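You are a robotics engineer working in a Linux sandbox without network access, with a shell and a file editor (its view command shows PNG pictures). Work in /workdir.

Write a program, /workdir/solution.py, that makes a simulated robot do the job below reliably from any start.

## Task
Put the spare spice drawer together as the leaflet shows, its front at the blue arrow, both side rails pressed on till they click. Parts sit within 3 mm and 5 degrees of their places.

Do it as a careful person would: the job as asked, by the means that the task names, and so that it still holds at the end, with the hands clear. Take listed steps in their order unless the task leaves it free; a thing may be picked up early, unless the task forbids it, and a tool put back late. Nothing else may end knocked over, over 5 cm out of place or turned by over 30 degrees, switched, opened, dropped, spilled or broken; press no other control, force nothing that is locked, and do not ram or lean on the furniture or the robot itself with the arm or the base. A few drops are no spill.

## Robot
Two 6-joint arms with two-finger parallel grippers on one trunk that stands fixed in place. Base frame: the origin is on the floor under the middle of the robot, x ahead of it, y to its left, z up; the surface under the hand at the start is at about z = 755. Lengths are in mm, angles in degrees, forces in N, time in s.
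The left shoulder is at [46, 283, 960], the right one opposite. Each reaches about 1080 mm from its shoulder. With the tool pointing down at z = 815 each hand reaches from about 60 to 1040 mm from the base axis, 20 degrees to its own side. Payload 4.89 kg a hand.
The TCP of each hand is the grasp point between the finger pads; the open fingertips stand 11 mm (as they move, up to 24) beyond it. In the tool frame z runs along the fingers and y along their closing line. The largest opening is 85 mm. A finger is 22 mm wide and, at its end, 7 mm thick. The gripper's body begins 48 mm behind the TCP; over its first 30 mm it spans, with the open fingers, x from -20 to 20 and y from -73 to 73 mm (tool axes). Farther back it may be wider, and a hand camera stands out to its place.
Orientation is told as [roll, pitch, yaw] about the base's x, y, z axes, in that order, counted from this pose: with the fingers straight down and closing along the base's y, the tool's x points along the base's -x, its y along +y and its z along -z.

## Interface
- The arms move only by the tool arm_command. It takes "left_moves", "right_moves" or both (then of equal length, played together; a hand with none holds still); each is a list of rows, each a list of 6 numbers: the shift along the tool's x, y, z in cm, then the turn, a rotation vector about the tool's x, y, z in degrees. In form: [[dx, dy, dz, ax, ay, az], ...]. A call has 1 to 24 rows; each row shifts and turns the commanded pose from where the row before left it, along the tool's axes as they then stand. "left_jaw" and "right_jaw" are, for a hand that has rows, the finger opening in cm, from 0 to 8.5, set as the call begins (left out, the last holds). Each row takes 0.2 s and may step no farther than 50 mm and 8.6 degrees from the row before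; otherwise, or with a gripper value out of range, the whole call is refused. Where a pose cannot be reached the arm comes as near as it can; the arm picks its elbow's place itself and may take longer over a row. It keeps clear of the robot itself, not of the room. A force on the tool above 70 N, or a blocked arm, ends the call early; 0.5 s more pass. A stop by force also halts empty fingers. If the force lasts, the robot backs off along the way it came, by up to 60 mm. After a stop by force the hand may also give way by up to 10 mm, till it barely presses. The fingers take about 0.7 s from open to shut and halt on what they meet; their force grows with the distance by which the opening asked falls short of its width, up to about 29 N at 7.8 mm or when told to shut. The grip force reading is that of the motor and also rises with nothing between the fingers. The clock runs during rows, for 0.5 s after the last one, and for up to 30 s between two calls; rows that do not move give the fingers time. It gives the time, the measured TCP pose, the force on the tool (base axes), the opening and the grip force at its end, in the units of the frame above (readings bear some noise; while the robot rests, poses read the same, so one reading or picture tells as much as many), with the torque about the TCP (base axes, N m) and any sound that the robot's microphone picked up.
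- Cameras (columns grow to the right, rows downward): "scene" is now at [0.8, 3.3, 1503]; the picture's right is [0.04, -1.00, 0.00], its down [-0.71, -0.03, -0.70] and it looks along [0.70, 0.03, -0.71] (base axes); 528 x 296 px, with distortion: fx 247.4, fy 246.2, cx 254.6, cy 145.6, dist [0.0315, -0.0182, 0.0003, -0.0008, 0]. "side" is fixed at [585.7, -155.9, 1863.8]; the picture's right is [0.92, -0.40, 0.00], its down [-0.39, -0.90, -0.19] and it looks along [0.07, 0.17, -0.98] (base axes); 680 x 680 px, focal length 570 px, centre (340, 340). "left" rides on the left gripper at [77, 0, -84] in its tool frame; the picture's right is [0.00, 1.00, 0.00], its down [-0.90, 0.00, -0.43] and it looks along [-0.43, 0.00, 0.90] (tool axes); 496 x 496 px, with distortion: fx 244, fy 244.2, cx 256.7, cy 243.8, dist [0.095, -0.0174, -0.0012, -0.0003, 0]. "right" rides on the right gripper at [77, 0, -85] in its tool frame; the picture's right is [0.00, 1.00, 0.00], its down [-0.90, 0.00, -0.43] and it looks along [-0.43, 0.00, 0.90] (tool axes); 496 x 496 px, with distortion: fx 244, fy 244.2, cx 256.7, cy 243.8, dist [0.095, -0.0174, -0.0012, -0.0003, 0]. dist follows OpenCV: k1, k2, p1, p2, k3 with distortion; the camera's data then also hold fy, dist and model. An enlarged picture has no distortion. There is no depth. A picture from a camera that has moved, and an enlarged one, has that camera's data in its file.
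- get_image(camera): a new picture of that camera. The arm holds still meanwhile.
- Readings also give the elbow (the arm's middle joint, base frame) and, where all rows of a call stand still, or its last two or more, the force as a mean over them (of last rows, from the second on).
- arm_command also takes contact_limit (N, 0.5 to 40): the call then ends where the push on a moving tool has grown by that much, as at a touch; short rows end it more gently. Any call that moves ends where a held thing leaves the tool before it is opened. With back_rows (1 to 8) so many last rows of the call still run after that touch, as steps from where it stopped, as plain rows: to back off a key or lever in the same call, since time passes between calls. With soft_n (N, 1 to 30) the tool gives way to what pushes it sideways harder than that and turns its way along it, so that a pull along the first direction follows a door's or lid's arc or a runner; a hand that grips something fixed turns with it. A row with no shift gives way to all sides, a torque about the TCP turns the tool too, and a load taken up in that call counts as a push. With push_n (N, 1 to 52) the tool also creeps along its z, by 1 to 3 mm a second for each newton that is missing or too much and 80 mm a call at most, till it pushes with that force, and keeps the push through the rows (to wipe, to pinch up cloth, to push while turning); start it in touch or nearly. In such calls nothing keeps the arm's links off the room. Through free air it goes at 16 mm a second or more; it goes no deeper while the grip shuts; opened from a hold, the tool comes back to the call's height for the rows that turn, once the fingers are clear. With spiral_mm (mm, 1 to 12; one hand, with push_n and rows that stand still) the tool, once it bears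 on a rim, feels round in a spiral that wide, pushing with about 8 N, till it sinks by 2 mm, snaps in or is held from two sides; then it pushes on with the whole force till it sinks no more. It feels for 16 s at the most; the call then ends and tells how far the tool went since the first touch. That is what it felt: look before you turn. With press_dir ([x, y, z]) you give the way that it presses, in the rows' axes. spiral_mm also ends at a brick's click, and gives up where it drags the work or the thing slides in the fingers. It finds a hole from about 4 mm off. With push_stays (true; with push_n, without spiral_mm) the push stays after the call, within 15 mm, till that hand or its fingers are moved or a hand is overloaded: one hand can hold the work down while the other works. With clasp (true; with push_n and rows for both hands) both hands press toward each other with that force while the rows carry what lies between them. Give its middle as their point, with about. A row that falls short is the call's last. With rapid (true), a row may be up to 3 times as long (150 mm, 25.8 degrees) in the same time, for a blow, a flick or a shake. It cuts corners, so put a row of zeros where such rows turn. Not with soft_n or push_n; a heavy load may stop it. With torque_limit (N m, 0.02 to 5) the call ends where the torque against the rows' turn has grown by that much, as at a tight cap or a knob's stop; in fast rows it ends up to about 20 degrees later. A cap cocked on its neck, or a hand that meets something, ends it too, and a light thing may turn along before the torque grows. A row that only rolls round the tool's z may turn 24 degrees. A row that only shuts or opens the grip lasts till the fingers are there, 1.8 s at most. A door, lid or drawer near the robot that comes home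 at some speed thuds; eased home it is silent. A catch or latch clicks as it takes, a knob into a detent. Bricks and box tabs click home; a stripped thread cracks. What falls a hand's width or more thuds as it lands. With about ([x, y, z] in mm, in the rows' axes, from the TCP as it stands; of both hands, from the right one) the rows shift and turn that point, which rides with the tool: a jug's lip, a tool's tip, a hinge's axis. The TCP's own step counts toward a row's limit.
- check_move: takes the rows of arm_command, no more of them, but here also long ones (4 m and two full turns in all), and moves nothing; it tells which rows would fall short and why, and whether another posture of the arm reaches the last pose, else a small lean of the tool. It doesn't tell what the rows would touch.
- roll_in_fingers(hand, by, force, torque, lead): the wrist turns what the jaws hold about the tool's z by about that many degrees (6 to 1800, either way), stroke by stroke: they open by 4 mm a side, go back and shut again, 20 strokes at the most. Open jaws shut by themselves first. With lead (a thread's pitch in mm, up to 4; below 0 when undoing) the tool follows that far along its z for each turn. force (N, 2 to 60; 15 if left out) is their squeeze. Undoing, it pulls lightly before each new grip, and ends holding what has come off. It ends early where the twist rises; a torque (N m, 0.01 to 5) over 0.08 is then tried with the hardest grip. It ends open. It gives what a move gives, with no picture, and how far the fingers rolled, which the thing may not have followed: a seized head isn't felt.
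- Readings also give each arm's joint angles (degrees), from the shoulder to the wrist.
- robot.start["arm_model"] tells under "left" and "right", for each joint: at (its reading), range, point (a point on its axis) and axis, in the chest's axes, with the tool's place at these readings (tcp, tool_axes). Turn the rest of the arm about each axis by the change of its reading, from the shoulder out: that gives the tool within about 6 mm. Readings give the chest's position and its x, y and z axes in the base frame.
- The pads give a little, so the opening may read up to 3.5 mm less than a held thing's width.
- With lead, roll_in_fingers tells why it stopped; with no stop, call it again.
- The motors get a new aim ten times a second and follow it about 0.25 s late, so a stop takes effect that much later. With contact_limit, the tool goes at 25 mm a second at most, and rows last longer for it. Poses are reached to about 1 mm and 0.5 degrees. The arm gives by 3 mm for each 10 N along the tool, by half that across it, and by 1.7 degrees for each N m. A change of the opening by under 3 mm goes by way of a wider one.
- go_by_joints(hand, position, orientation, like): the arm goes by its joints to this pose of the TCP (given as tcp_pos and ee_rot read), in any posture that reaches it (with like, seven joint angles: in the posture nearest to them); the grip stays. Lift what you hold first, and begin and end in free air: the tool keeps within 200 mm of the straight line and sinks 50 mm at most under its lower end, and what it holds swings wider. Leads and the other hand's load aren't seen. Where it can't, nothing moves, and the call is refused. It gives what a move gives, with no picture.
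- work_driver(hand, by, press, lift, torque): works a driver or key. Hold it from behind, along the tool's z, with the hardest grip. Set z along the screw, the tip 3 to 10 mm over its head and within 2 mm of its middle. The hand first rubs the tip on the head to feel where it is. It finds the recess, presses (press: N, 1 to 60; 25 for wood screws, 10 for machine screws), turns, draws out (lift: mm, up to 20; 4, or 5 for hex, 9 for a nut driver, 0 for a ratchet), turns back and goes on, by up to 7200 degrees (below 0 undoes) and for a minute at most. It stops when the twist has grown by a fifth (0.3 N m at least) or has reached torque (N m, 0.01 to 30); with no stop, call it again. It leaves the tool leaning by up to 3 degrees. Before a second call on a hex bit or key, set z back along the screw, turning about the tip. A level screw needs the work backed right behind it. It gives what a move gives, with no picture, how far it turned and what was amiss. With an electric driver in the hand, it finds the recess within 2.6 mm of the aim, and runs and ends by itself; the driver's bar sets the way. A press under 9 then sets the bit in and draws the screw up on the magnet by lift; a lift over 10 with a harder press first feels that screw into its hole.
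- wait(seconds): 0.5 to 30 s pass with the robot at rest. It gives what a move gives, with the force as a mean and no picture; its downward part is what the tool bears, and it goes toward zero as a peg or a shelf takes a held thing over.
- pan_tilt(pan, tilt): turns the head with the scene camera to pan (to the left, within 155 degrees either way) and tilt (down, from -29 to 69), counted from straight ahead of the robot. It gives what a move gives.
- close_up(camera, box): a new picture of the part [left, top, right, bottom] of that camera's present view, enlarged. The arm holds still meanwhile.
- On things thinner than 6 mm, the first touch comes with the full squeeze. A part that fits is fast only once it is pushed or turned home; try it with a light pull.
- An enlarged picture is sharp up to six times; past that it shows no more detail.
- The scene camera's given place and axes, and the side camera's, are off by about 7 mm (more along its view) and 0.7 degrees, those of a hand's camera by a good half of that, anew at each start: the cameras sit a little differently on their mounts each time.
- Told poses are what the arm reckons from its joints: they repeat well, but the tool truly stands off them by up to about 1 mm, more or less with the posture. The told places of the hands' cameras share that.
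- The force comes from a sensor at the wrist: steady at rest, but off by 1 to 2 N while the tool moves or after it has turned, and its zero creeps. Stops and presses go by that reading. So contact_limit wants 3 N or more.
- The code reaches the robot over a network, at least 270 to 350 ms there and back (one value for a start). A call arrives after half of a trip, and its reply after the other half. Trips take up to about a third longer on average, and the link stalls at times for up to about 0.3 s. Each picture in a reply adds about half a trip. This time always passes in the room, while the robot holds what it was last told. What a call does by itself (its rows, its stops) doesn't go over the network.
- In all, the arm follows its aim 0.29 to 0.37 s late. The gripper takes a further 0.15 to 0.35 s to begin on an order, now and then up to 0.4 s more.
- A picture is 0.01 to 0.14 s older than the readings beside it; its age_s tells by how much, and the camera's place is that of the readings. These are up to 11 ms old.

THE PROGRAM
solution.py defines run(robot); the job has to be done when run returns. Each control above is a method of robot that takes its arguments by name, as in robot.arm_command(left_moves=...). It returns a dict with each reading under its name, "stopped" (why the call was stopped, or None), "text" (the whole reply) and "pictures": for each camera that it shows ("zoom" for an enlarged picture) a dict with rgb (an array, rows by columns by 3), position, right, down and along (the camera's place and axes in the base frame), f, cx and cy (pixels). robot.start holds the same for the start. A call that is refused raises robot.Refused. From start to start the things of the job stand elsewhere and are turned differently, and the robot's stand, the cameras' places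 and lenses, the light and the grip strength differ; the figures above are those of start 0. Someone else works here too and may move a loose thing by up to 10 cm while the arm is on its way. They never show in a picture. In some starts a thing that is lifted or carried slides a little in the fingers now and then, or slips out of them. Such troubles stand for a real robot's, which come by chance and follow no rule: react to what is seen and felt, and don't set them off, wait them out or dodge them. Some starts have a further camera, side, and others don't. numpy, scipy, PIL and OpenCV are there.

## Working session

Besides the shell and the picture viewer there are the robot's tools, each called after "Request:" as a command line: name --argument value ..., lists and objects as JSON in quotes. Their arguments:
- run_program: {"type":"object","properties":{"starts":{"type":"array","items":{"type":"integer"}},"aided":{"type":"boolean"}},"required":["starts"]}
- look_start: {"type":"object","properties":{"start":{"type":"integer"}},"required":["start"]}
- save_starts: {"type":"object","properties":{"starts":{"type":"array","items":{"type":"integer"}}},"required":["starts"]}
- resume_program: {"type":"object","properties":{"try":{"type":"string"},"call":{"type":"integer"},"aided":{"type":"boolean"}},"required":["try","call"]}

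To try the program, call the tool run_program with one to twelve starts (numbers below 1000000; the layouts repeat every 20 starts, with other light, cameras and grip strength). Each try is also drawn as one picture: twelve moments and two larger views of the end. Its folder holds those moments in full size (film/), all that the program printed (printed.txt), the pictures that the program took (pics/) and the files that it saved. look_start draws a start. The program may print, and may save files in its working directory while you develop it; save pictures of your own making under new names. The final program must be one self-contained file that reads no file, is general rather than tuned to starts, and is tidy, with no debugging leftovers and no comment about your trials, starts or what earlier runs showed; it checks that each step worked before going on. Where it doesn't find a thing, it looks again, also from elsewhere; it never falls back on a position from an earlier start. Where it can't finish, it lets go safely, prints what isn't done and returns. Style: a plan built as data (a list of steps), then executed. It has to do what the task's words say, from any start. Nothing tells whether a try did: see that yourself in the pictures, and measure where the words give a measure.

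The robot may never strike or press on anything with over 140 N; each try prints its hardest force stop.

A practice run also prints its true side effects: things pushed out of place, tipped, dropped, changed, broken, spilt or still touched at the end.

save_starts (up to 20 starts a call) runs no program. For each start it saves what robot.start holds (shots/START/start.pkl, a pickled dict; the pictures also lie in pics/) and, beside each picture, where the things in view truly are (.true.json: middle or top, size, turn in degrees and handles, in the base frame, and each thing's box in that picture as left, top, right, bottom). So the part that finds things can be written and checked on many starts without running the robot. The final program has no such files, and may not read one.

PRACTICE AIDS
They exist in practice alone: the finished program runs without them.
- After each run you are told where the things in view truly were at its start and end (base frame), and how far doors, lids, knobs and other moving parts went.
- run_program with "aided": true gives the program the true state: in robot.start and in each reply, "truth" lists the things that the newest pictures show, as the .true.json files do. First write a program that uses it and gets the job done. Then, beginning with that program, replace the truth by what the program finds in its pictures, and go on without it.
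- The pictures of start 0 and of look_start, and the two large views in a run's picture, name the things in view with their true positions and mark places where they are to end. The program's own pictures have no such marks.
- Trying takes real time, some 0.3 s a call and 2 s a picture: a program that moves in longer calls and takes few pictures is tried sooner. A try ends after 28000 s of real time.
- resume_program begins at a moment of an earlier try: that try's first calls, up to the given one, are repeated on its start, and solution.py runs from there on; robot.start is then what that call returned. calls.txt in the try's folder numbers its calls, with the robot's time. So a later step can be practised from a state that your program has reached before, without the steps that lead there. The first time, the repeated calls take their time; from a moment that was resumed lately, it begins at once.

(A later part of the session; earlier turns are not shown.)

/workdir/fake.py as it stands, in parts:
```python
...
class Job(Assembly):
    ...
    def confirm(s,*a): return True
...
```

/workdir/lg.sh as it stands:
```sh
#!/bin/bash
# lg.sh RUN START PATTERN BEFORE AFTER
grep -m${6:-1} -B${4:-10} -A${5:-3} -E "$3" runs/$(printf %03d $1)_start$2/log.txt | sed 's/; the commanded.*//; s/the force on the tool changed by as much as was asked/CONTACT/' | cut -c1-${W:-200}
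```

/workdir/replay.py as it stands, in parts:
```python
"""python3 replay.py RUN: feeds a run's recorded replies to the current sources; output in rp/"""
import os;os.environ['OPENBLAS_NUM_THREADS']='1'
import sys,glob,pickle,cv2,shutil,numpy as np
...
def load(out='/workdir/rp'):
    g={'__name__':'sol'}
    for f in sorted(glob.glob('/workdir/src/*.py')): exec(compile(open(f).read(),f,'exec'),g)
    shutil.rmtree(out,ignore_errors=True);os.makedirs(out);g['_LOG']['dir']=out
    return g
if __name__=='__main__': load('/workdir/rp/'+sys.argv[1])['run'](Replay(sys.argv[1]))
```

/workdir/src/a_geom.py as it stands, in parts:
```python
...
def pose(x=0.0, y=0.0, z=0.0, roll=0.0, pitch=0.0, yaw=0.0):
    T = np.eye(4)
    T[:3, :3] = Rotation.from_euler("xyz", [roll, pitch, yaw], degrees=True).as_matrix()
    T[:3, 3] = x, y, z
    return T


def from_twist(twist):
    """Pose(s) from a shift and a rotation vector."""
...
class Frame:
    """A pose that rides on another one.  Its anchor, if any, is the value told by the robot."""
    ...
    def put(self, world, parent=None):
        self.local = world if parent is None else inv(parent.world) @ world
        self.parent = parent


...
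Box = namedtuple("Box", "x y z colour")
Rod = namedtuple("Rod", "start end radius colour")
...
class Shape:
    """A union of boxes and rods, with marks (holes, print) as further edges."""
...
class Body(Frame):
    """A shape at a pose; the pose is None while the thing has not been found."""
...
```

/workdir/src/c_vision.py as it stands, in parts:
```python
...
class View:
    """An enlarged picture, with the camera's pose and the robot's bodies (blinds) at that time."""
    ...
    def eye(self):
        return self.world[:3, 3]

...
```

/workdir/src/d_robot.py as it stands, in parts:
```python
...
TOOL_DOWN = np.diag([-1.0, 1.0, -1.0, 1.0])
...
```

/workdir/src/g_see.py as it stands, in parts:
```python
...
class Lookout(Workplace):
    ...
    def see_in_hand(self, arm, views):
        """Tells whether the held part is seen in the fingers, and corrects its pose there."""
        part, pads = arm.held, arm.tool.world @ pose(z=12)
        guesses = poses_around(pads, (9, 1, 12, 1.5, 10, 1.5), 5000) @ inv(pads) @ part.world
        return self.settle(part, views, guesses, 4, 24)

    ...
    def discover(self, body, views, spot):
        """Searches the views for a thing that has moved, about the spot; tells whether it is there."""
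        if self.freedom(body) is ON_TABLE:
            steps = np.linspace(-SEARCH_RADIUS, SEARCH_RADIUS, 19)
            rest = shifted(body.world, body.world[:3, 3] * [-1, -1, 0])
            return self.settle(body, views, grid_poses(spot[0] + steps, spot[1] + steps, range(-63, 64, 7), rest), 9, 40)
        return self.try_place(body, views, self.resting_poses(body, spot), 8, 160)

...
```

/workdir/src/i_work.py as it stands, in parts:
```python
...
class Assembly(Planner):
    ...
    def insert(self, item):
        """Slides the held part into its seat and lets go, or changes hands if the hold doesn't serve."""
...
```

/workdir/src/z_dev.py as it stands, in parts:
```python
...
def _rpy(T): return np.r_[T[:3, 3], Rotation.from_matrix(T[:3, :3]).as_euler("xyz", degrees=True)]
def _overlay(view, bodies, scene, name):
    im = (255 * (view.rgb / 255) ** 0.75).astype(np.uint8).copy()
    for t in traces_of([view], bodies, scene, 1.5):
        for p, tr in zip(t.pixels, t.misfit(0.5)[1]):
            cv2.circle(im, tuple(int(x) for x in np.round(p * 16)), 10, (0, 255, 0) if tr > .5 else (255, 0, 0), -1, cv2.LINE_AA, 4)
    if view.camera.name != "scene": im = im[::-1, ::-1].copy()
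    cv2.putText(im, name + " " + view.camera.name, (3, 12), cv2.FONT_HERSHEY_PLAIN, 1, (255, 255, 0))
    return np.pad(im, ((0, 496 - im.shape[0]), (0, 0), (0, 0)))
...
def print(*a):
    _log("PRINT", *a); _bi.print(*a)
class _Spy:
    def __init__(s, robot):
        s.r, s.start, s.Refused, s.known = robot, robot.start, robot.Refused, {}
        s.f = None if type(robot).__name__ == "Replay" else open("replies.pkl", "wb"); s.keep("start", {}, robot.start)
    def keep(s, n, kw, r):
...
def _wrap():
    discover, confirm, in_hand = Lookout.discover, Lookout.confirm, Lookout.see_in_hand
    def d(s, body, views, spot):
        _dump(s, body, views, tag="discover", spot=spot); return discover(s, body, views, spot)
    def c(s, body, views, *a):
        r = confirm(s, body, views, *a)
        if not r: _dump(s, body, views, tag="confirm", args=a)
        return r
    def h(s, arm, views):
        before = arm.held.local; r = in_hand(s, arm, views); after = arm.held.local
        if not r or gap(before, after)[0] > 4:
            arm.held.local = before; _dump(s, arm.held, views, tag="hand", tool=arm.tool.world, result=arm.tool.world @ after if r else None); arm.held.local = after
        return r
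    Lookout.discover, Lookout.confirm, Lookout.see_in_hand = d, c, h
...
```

View /workdir/v/x.jpg

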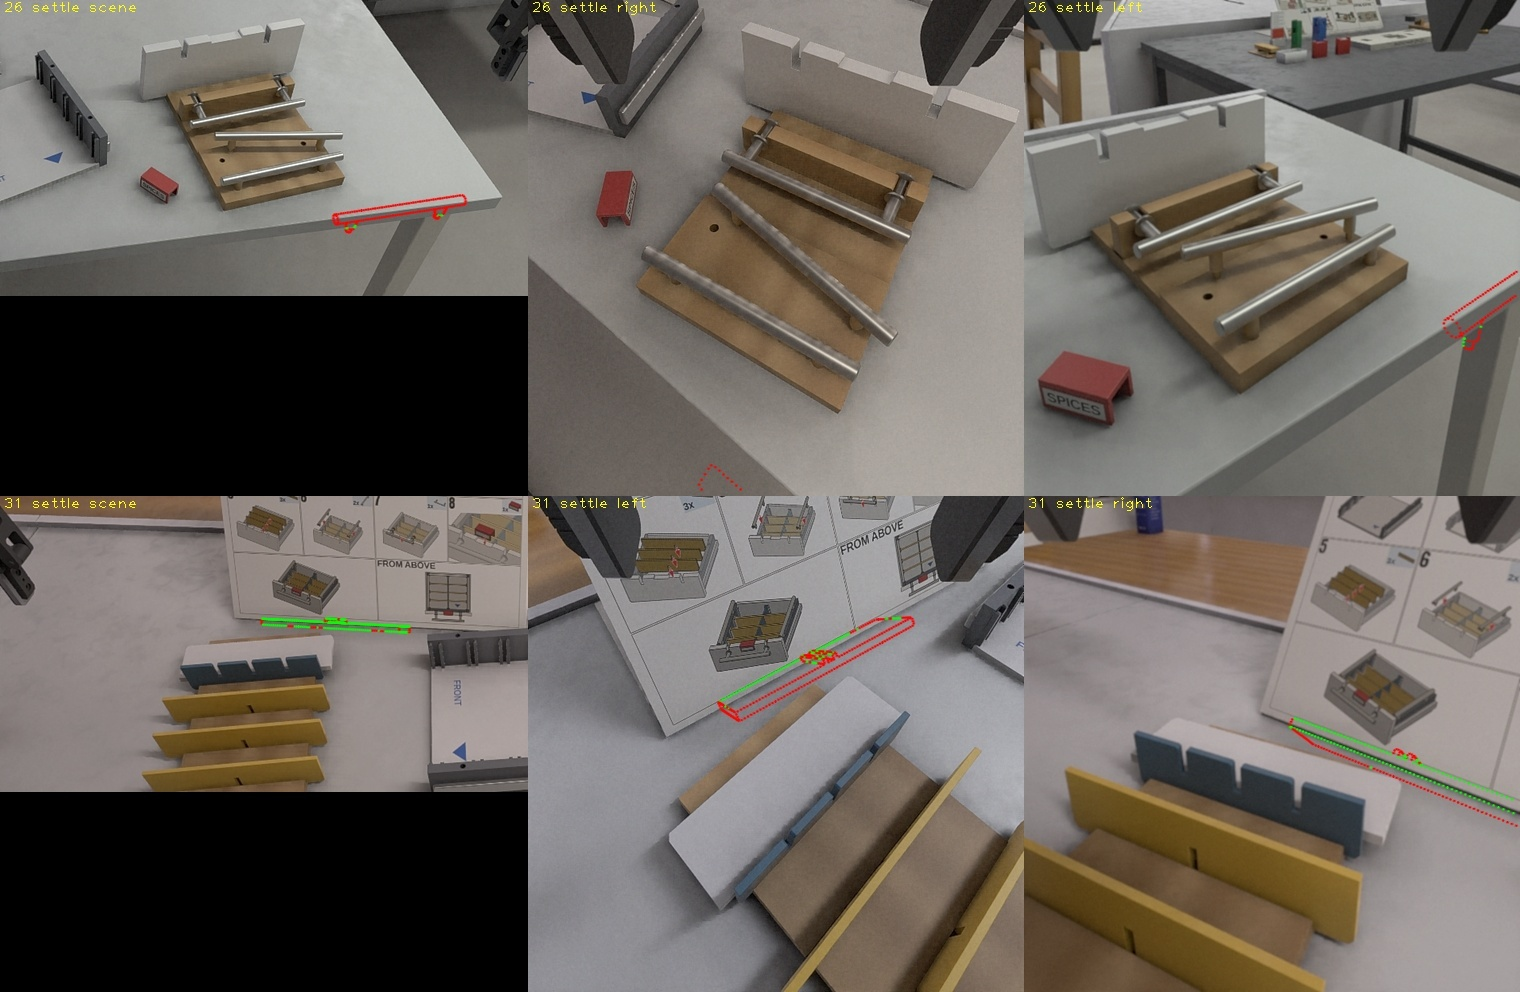

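```bash
cd /workdir && cat > cases.py <<'E'
"""Loads the dumped vision cases (runs/*/case*.pkl)."""
import os;os.environ['OPENBLAS_NUM_THREADS']='1'
import sys,glob,pickle,time,types,cv2,numpy as np
cv2.setNumThreads(1)
g={'__name__':'sol'}
for f in sorted(glob.glob('/workdir/src/*.py')): exec(compile(open(f).read().replace('\n_wrap()\n','\n'),f,'exec'),g)
globals().update({k:v for k,v in g.items() if not k.startswith('__') and k not in('print','run')})
rpy,overlay,fmt=g['_rpy'],g['_overlay'],g['_fmt']
NOTES=[]
g['note']=lambda tag,body,views,scene,*a:NOTES.append((tag,body and body.world,a))
class Offline(Assembly):
    def shoot(s,*a): return []
START=pickle.load(open('/workdir/shots/0/start.pkl','rb'))
def load_case(path):
    c=pickle.load(open(path,'rb'));j=Offline(types.SimpleNamespace(start=START));j.table.local=pose(z=c['level']);j.calibrated=True
    for n,(T,p) in c['things'].items(): j.things[n].put(T)
    for n,(T,p) in c['things'].items():
        if p: j.things[n].put(T,j.things[p])
    views=[]
    for v in c['views']:
        T=v['world'];cam=types.SimpleNamespace(name=v['name'],stand=Frame(T,anchor=T),mount=Frame(np.eye(4)),white=v['white'])
        pic=dict(rgb=cv2.imdecode(v['png'],1),f=v['f'],cx=v['centre'][0]+.5,cy=v['centre'][1]+.5,position=T[:3,3],right=T[:3,0],down=T[:3,1],along=T[:3,2])
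        views.append(View(pic,cam,[Body(n,Shape([Box(*b) for b in B],[Rod(*r) for r in R]),W) for n,W,B,R in v['blinds']]))
    return c,j,j.things[c['body']],views
def show(j,body,views,name='',out=None):
    im=np.hstack([overlay(v,[body] if body in j.scene else [],j.scene,name) for v in views[:3]])[...,::-1]
    if out: cv2.imwrite(out,im)
    return im
def stack(ims,out='/workdir/v/x.jpg',k=1):
    w=max(i.shape[1] for i in ims);im=np.vstack([np.pad(i,((0,0),(0,w-i.shape[1]),(0,0))) for i in ims]);cv2.imwrite(out,cv2.resize(im,None,fx=k,fy=k,interpolation=cv2.INTER_AREA))
def solve(path):
    c,j,body,views=load_case(path);NOTES.clear();t=time.time()
    if c['tag']=='discover': ok=j.discover(body,views,c['spot'])
    elif c['tag']=='confirm': ok=j.confirm(body,views,*c['args'])
    else:
        arm=j.arms[0];arm.tool=Frame(c['tool']);arm.held=body;body.put(body.world,arm.tool);arm.width=c.get('width',0);ok=j.see_in_hand(arm,views)
    tag,T,a=NOTES[0];ms=[m for m in a if isinstance(m,Match)];k=int(np.argmax([m.share+m.weakest/3 for m in ms]))
    print(path.replace('/workdir/','').replace('runs/','').replace('_start','/').replace('case','').replace('.pkl',''),c['body'][:12],len(views),'OK ' if ok else 'no ','%ds'%(time.time()-t),np.round(rpy(T)).astype(int),fmt(ms[k]),'#%d'%k,flush=True)
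    body.put(T);return j,body,views
if __name__=='__main__':
    for p in sys.argv[1:]: solve(p)
E
sleep 500; ls rp/*/case*; cat /tmp/a.txt /tmp/b.txt
```

```text
rp/012_start4/case023_confirm.pkl
rp/012_start4/case024_discover.pkl
rp/012_start4/case026_confirm.pkl
rp/012_start4/case026_discover.pkl
rp/012_start4/case028_confirm.pkl
rp/012_start4/case028_discover.pkl
rp/012_start4/case030_confirm.pkl
rp/012_start4/case030_discover.pkl
rp/012_start4/case032_confirm.pkl
rp/012_start4/case032_discover.pkl
rp/012_start4/case034_confirm.pkl
rp/012_start4/case034_discover.pkl
rp/012_start4/case036_confirm.pkl
rp/012_start4/case036_discover.pkl
rp/012_start4/case038_confirm.pkl
rp/012_start4/case038_discover.pkl
rp/012_start4/case040_confirm.pkl
rp/012_start4/case040_discover.pkl
rp/012_start4/case042_confirm.pkl
rp/012_start4/case042_discover.pkl
rp/012_start4/case044_confirm.pkl
rp/012_start4/case044_discover.pkl
rp/012_start5/case031_discover.pkl
rp/012_start5/case037_hand.pkl
rp/012_start5/case039_confirm.pkl
rp/012_start5/case041_confirm.pkl
rp/012_start5/case042_confirm.pkl
rp/012_start5/case042_discover.pkl
rp/012_start5/case069_hand.pkl
rp/012_start5/case142_hand.pkl
rp/012_start9/case023_confirm.pkl
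rp/012_start9/case024_discover.pkl
rp/012_start9/case026_confirm.pkl
rp/012_start9/case026_discover.pkl
rp/012_start9/case028_confirm.pkl
rp/012_start9/case028_discover.pkl
rp/012_start9/case030_confirm.pkl
rp/012_start9/case030_discover.pkl
rp/012_start9/case032_confirm.pkl
rp/012_start9/case032_discover.pkl
rp/012_start9/case034_confirm.pkl
rp/012_start9/case034_discover.pkl
rp/012_start9/case036_confirm.pkl
rp/012_start9/case036_discover.pkl
rp/012_start9/case038_confirm.pkl
rp/012_start9/case038_discover.pkl
rp/012_start9/case040_confirm.pkl
rp/012_start9/case040_discover.pkl
rp/012_start9/case042_confirm.pkl
rp/012_start9/case042_discover.pkl
rp/012_start9/case044_confirm.pkl
rp/012_start9/case044_discover.pkl
While trying to fit the back panel: the part has left the left hand
While trying to fit the back panel: the back panel is not seen in the fingers
While trying to fit the back panel: the right arm finds no clear way
While trying to fit the front cross divider: the front cross divider is not seen in the fingers
The drawer is put together.
```

```bash
cd /workdir && for s in 1 2 5 6 8 10 15 17 18; do echo "== $s: $(grep -c ' watch ' runs/012_start$s/log.txt) watches, $(grep -c ' pushed ' runs/012_start$s/log.txt) pushes, $(grep -o 'heard.*' runs/012_start$s/log.txt | cut -c8-12| tr '\n' ' ') $(tail -1 runs/012_start$s/log.txt)"; grep -E " pushed " runs/012_start$s/log.txt | awk '$5>3' | cut -c1-60;  grep -E "settle.*False" runs/012_start$s/log.txt | cut -c1-150; grep -E "'contact_limit': 14" runs/012_start$s/log.txt | cut -c1-140; done
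```

```text
== 1: 42 watches, 14 pushes, snap snap   END 1633s
#33 194s pushed 0 36.11
#52 274s pushed 0 47.39
#160 1085s pushed 0 3.16 snap
#189 1515s pushed 0 18.19
== 2: 36 watches, 11 pushes, snap snap   END 1283s
#142 896s pushed 0 3.07 snap
== 5: 40 watches, 14 pushes, snap snap pop s snap  END 2175s
#102 948s pushed 0 36.01
#177 1686s pushed 0 3.75 snap
#30 225s settle back panel [738.87 25.37 758.29 2.04 -0.86 -73.90] False M(0.12 0.01) M(0.09 0.00) M(0.10 0.02)
#36 385s settle back panel [-19.74 -30.49 10.62 -90.88 82.06 -0.01] False M(0.33 0.14) M(0.49 0.14) M(0.49 0.15) M(0.50 0.22) M(0.58 0.15)
#38 414s settle panel rack [746.85 423.34 755.53 -0.00 0.00 -23.32] False M(0.00 0.00) M(0.00 0.00) M(0.00 0.00)
#40 437s settle panel rack [746.85 423.34 755.53 -0.00 0.00 -23.32] False M(0.00 0.00) M(0.00 0.00) M(0.00 0.00)
#41 442s settle panel rack [746.85 423.34 755.53 -0.00 0.00 -23.32] False M(0.00 0.00) M(0.00 0.00) M(0.00 0.00)
#42 446s settle panel rack [612.81 292.30 755.53 -0.00 0.00 -85.91] False M(0.07 0.01) M(0.00 0.00) M(0.00 0.00) M(0.00 0.00) M(0.00 0.00) M(0.00 0.00
#141 1323s settle front cross divider [-22.41 2.15 42.49 179.80 -2.17 -90.26] False M(0.93 0.10) M(0.82 0.03) M(0.65 0.41) M(0.68 0.42) M(0.65 0.12)
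== 6: 47 watches, 12 pushes, snap  snap   END 1785s
#206 1629s pushed 0 17.99
  c404 t889 L n5 {'contact_limit': 14} [834.5, 45.5, 832.8] [0.9, 0.0, -87.1] F [-1.0, 0.8, 7.5] w 0.00
  c415 t918 L n5 {'contact_limit': 14} [792.1, 43.6, 832.7] [-0.7, 0.0, 92.9] F [-1.7, -0.4, 9.5] w 0.00
== 8: 32 watches, 11 pushes, snap  snap   END 1248s
#126 772s pushed 0 3.20 snap
#137 851s pushed 0 4.09 snap
== 10: 32 watches, 12 pushes, snap snap   END 1216s
#167 1130s pushed 0 3.52
== 15: 32 watches, 11 pushes, snap  snap   END 1265s
#126 799s pushed 0 4.28 snap
== 17: 37 watches, 12 pushes, snap  snap  END 1395s
#53 369s pushed 0 36.02
== 18: 39 watches, 12 pushes, snap snap  END 1501s
```

```bash
cd /workdir && f(){ sed -n "/^#$2 /,/^#$3 /p" runs/012_start$1/log.txt | grep -vE "settle base|truth" | sed 's/; the commanded.*//; s/stopped in row \([0-9]*\).*the force on the tool changed by as much as was asked/CONTACT/' | cut -c1-${W:-165}; echo; }; f 1 32 41 | grep -v settle; f 1 51 57| grep -v settle; f 1 188 195| grep -v settle; f 17 52 56| grep -v settle; f 5 101 105| grep -v settle; ./lg.sh 12 5 "pop" 5 6 | cut -c1-170; grep -E "final" -B1 runs/012_start6/log.txt | cut -c1-150 | head -14
```

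```text
#32 188s watch back panel [0.61 2.60 50.56 -179.89 0.12 90.05] M(0.79 0.54) [-0.28 -0.81 57.71 -0.21 -0.13 -0.25]
  c47 t121 L n16 {'contact_limit': 8} [770.0, -37.2, 848.1] [0.0, -0.4, -94.3] F [0.4, 0.4, -0.4] w 13.30 CONTACT
#33 194s pushed 0 36.11
#36 214s watch back panel [-3.27 3.01 50.12 172.98 0.40 90.33] M(0.80 0.66) [0.71 -3.48 34.85 -7.43 -0.39 -0.55]
  c51 t128 L n5  [769.5, -38.1, 870.2] [-0.4, -0.3, -93.8] F [0.1, -0.1, -1.5] w 13.30
#39 229s watch back panel [-2.89 2.58 49.97 172.98 0.34 90.43] M(0.77 0.59) [-0.42 -3.90 56.98 -7.33 0.07 -0.12]
  c55 t132 L n4  [768.5, -41.7, 870.4] [-0.5, 7.1, -93.8] F [0.4, 0.4, -1.1] w 13.30

#51 270s watch back panel [-2.94 2.51 50.09 172.94 0.14 90.31] M(0.77 0.62) [-1.67 -0.70 56.97 0.04 0.29 0.29]
  c71 t148 L n16 {'contact_limit': 8} [768.9, -42.0, 859.5] [-0.4, 7.1, -93.8] F [0.5, 0.0, 1.5] w 13.30 CONTACT
#52 274s pushed 0 47.39
#55 280s watch back panel [-3.09 2.70 49.90 172.86 0.12 90.23] M(0.82 0.71) [-1.30 -0.66 46.53 -0.04 0.30 0.36]
  c75 t151 L n4  [768.8, -42.1, 870.1] [-0.5, 7.1, -93.8] F [-0.1, 0.0, -1.5] w 13.30

#188 1508s watch label clip [9.31 0.51 39.52 171.11 -0.37 90.14] M(0.85 0.69) [-1.20 0.35 29.32 0.40 0.25 0.02]
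  c332 t746 R n9 {'contact_limit': 8} [575.5, -6.6, 878.9] [-0.8, 9.2, 85.6] F [-1.2, -0.3, -0.6] w 23.20 CONTACT
#189 1515s pushed 0 18.19
#192 1522s watch label clip [9.89 0.57 39.34 171.57 -0.12 90.09] M(0.82 0.56) [-0.82 0.28 17.41 0.84 -0.09 0.04]
  c336 t750 R n4  [575.3, -7.6, 891.9] [-0.8, 9.3, 85.7] F [-0.8, 0.6, -0.9] w 23.20
#195 1534s watch label clip [9.79 0.33 40.11 171.45 -0.16 89.99] M(0.85 0.70) [-1.13 1.15 29.67 0.83 -0.06 0.24]

#52 363s watch drawer front [0.76 18.51 78.40 -179.96 -0.11 89.96] M(0.71 0.56) [-0.82 -0.25 63.49 0.22 0.22 -0.20]
  c87 t204 R n18 {'contact_limit': 8} [785.7, -17.9, 877.5] [0.2, -0.3, 85.1] F [-0.6, -2.5, -1.3] w 16.00 CONTACT
#53 369s pushed 0 36.02
#56 386s watch drawer front [-5.26 18.30 77.58 174.17 -0.28 89.75] M(0.69 0.53) [-1.07 -5.35 36.16 -6.17 0.04 0.50]

#101 941s watch rear cross divider [-21.81 0.51 42.35 179.89 -0.35 -90.30] M(0.85 0.78) [-0.21 0.61 56.83 -0.34 0.07 0.03]
  c206 t504 L n16 {'contact_limit': 8} [704.6, 65.2, 840.9] [-0.2, -0.2, 15.7] F [0.0, 0.1, -0.6] w 4.80 CONTACT
#102 948s pushed 0 36.01
#105 982s watch rear cross divider [-24.04 0.64 39.61 -174.26 -0.45 -90.34] M(0.92 0.86) [0.15 2.75 37.81 5.92 0.27 0.16]

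  c415 t1038 L n17 {'jaw': 3.0} [791.2, 138.1, 899.5] [19.0, -1.8, -74.4] F [-0.2, 1.4, -0.7] w 30.00
#234 2057s settle left side rail [-0.26 104.10 77.36 -0.16 -15.45 89.96] True M(0.66 0.49) M(0.66 0.50) M(0.68 0.54)
  c419 t1044 L n4 {'jaw': 3.0} [799.2, 138.6, 886.1] [14.3, -0.2, -74.3] F [-0.6, 0.8, -0.9] w 30.00
  c420 t1047 L n11 {'contact_limit': 8} [808.6, 140.7, 847.4] [14.4, -0.2, -74.3] F [-0.3, 0.1, 0.2] w 30.00
  c421 t1049 L n4 {'jaw': 0.0} [808.7, 140.6, 847.4] [14.5, -0.2, -74.3] F [0.3, 0.0, 0.3] w 11.60
  c422 t1051 L n4 {'contact_limit': 8} [812.9, 140.8, 848.7] [14.9, -0.3, -74.2] F [5.8, 0.3, -0.1] w 11.60 heard: pop stopped in row 3 (left hand): CONTACT
      truth drawer base [717.0, 113.0, 784.0] -164.00 0
      truth back panel [741.0, 29.0, 792.0] -164.00 0
      truth drawer front [689.0, 208.0, 801.0] -164.00 1
      truth lengthwise divider [717.0, 112.0, 786.0] -74.00 0
      truth cross divider [705.0, 153.0, 786.0] -164.00 0
      truth cross divider [717.0, 112.0, 786.0] -164.00 0
#223 1712s settle back panel [89.97 -0.20 8.31 -0.32 -0.47 -0.16] True M(0.64 0.53) M(0.64 0.53) M(0.63 0.54)
#224 1712s final back panel [-0.27 -0.05 0.29] 0.59
#225 1716s settle drawer front [-89.98 0.43 8.56 0.00 -0.65 0.02] True M(0.65 0.55) M(0.65 0.55) M(0.65 0.55)
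#226 1717s final drawer front [0.06 0.43 0.46] 0.65
#227 1717s settle lengthwise divider [0.28 0.34 7.61 0.01 -0.18 89.94] True M(0.81 0.59)
#228 1717s final lengthwise divider [0.27 0.28 -0.39] 0.19
#229 1717s settle rear cross divider [42.30 -1.99 10.24 0.29 0.86 179.82] True M(0.85 0.79)
#230 1717s final rear cross divider [-0.94 -1.93 2.24] 0.93
#231 1717s settle middle cross divider [-0.62 -1.78 9.93 -0.17 -0.52 -0.13] True M(0.86 0.74)
#232 1717s final middle cross divider [-0.73 -1.76 1.93] 0.56
#233 1720s settle front cross divider [-43.00 1.05 9.42 0.11 -0.00 0.02] True M(0.80 0.47) M(0.62 0.47) M(0.63 0.45)
#234 1720s final front cross divider [-0.06 1.00 1.42] 0.11
#235 1720s settle left side rail [-0.07 104.28 78.07 -0.11 0.45 -90.03] True M(0.66 0.57)
#236 1720s final left side rail [-0.11 0.37 0.07] 0.21
```

```bash
cd /workdir && cat > /tmp/t.py <<'E'
import sys;sys.path.insert(0,'/workdir')
from cases import *
f=open('/workdir/runs/012_start1/replies.pkl','rb');R=[]
while True:
    try:R.append(pickle.load(f))
    except EOFError:break
h='left';P=lambda r:pose(*r[h+'_tcp_pos'],*r[h+'_ee_rot'])@TOOL_DOWN
T=P(R[0][2]);k=0
for i,(n,kw,r) in enumerate(R):
    if h+'_moves' in kw:
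        for row in kw[h+'_moves']: T=T@from_twist(np.array(row)*[10,10,10,1,1,1])
        print(i,rpy(T@TOOL_DOWN),rpy(P(r)@TOOL_DOWN)-rpy(T@TOOL_DOWN),'STOP' if r['stopped'] else '')
        if r['stopped']:
            if not k: print(r['text'][:0],r['stopped'])
            T=P(r);k+=1
    if i>95:break
E
python3 /tmp/t.py; ls rp/012_start19/case*disc*
```

```text
1 [ 450.  520. 1060.    0.    0.   -0.] [-0.5  0.1 -0.4  0.  -0.2  0. ] 
5 [582.69 -39.62 998.66   0.   -28.    -5.  ] [-1.09 -0.28 -0.66 -0.2   0.1   0.1 ] 
7 [ 687.47  -48.94 1022.81    0.     -2.    -20.  ] [-0.57  0.04 -0.11 -0.1   0.    0.  ] 
9 [658.34  58.67 995.15   0.   -30.   -75.  ] [-1.04 -0.37  0.15  0.2  -0.1   0.1 ] 
11 [ 450.48  519.96 1060.26   -0.     -0.      0.  ] [-0.78 -0.46 -0.36 -0.1   0.1  -0.  ] 
18 [ 630.13  230.88 1048.16   -0.     -6.      0.  ] [-1.43 -0.18 -0.06 -0.1  -0.   -0.  ] 
20 [ 450.7   519.96 1060.28   -0.     -0.      0.  ] [-0.7  -0.26 -0.18 -0.3   0.   -0.1 ] 
31 [ 754.48  205.13  867.1     0.1    -0.17 -112.5 ] [-0.78 -0.43  0.2   0.1  -0.23  0.  ] 
34 [ 754.35  204.11  852.02    0.13   -0.07 -112.42] [-0.75  0.09 -0.12  0.07 -0.33 -0.08] 
35 [ 754.42  204.05  812.02    0.13   -0.04 -112.42] [-0.72 -0.45  0.08  0.07 -0.36 -0.08] 
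36 [ 754.42  204.05  812.02    0.13   -0.04 -112.42] [-0.82 -0.45  0.08  0.07 -0.36 -0.08] 
37 [ 754.38  203.95  914.28    0.13   -0.04 -112.42] [-1.38 -0.35  0.22  0.07 -0.36 -0.08] 
38 [770.64 -36.14 913.88   0.02   0.06 -94.15] [-0.84 -0.06  0.42 -0.02 -0.36 -0.15] 
43 [770.73 -37.67 870.68  -0.13  -0.22 -94.03] [-1.13 -0.33  0.72  0.13 -0.08 -0.27] 
47 [770.75 -37.61 811.97  -0.13  -0.22 -94.03] [-0.75  0.41 36.13  0.13 -0.18 -0.27] STOP
 stopped in row 9 (left hand): the force on the tool changed by as much as was asked; the commanded pose now lies on the row's line, as far along as the tool got
51 [770.  -37.2 870.7   0.   -0.4 -94.3] [-0.5 -0.9 -0.5 -0.4  0.1  0.5] 
55 [769.31 -41.21 870.18  -0.19   7.01 -94.13] [-0.81 -0.49  0.22 -0.31  0.09  0.33] 
59 [769.29 -41.41 870.1   -0.14   7.07 -94.15] [-0.59 -0.79 -0.   -0.26  0.03  0.35] 
63 [769.43 -41.35 870.17  -0.05   7.06 -94.2 ] [-0.83 -0.85 -0.07 -0.35  0.04  0.4 ] 
67 [769.35 -41.3  870.11   0.     7.06 -94.22] [-0.75 -0.9  -0.01 -0.4   0.04  0.42] 
71 [769.48 -41.31 812.12   0.     7.06 -94.22] [-0.58 -0.69 47.38 -0.4   0.04  0.42] STOP
75 [768.9  -42.   870.12  -0.4    7.1  -93.8 ] [-0.1  -0.1  -0.02 -0.1  -0.    0.  ] 
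79 [770.74 -41.45 870.06  -0.12   7.17 -94.12] [ 0.06 -0.35  0.24  0.22 -0.07 -0.08] 
83 [770.74 -41.45 812.11  -0.12   7.17 -94.12] [-0.24  0.05  1.39  0.12 -0.17 -0.08] 
87 [770.74 -41.45 812.11  -0.12   7.17 -94.12] [-0.04 -0.35  0.29  0.22 -0.17 -0.08] 
88 [770.37 -48.31 866.68  -0.12   7.17 -94.12] [-0.17  0.01  0.12  0.22 -0.17 -0.08] ls: cannot access 'rp/012_start19/case*disc*': No such file or directory
```

```bash
cd /workdir && cat > /tmp/t.py <<'E'
import sys;sys.path.insert(0,'/workdir')
from cases import *
ims=[show(*solve(p)) for p in ('rp/012_start5/case142_hand.pkl','rp/012_start5/case037_hand.pkl')]
ims.append(cv2.imread('runs/012_start6/n229.jpg'))
stack(ims)
E
python3 /tmp/t.py; grep -A40 "^#141 " runs/012_start5/log.txt | grep -E "settle front cross" | head -1| cut -c1-150;  grep -B3 "^#141 " runs/012_start5/log.txt | cut -c1-150; grep -B1 "final left side" runs/012_start5/log.txt | cut -c1-150
```

```text
rp/012/5/142_hand front cross  3 no  3s [701 156 763   0   2 -74] M(0.93 0.10) #0
rp/012/5/037_hand back panel 3 no  2s [667 -82 886   7 -44  49] M(0.58 0.15) #4
#141 1323s settle front cross divider [-22.41 2.15 42.49 179.80 -2.17 -90.26] False M(0.93 0.10) M(0.82 0.03) M(0.65 0.41) M(0.68 0.42) M(0.65 0.12)
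  c270 t642 L n16 {'contact_limit': 8} [680.2, 148.1, 806.0] [-0.4, 0.0, 15.8] F [0.8, -0.1, 2.2] w 4.80
      truth cross divider [700.0, 154.0, 786.0] -164.00 0
#140 1306s pushed 0 1.24
#141 1323s settle front cross divider [-22.41 2.15 42.49 179.80 -2.17 -90.26] False M(0.93 0.10) M(0.82 0.03) M(0.65 0.41) M(0.68 0.42) M(0.65 0.12)
#225 2031s settle left side rail [-1.02 103.90 78.07 -1.74 -19.13 90.05] True M(0.67 0.38) M(0.68 0.42) M(0.68 0.42)
#226 2031s final left side rail [3.30 1.65 0.70] 7.85
```

View /workdir/v/x.jpg

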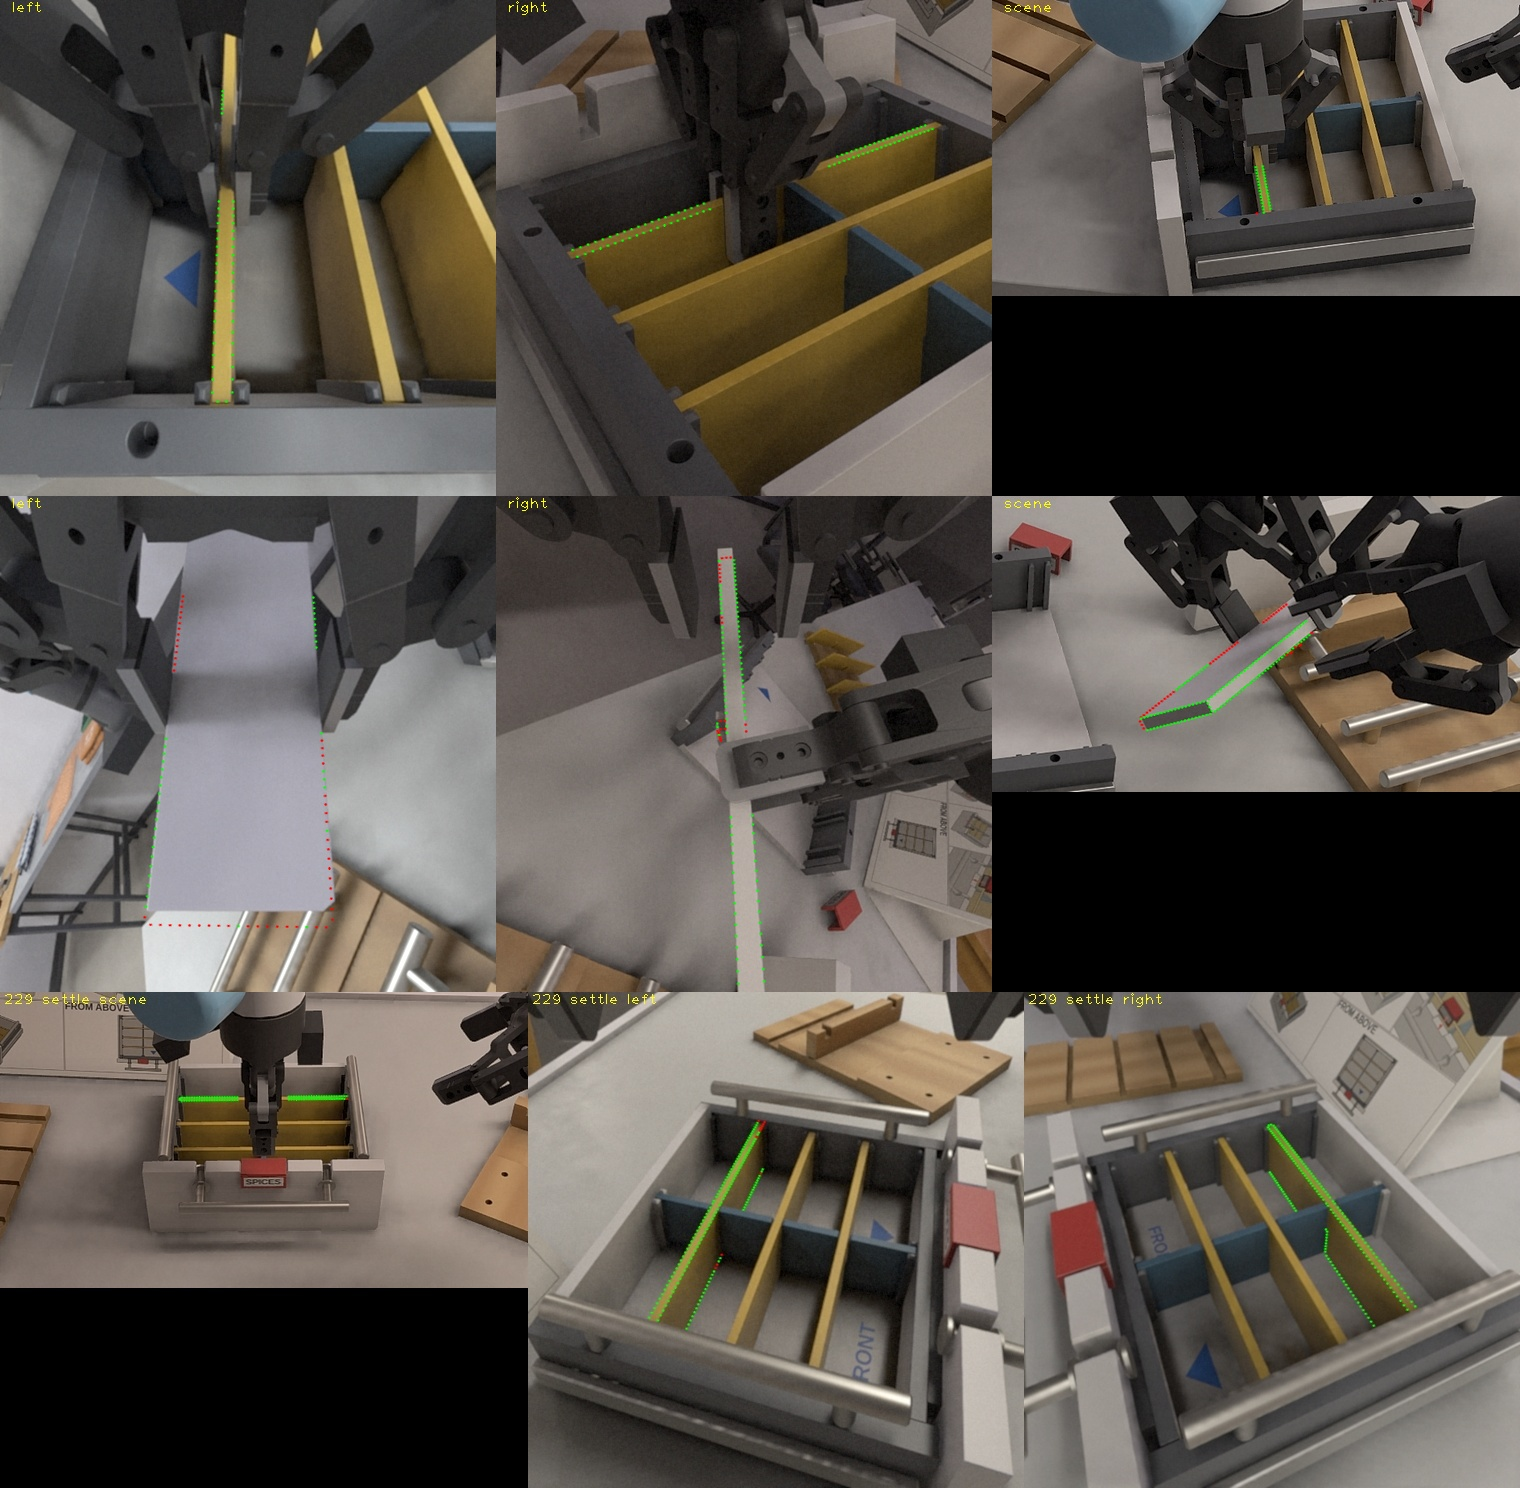

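```bash
cd /workdir && ls && wc -l src/*.py
```

```text
build.py
cases.py
devlib.py
ed.py
explib.py
fake.py
fk.sh
lg.sh
m1.py
m2.py
m3.py
mont.py
old
pics
replay.py
rp
runs
shots
show_truth.py
solution.py
src
start0
t1.py
v
  283 src/a_geom.py
  101 src/b_models.py
  340 src/c_vision.py
  175 src/d_robot.py
   86 src/e_parts.py
  143 src/f_place.py
  258 src/g_see.py
  160 src/h_hold.py
  323 src/i_work.py
   85 src/z_dev.py
 1954 total
```

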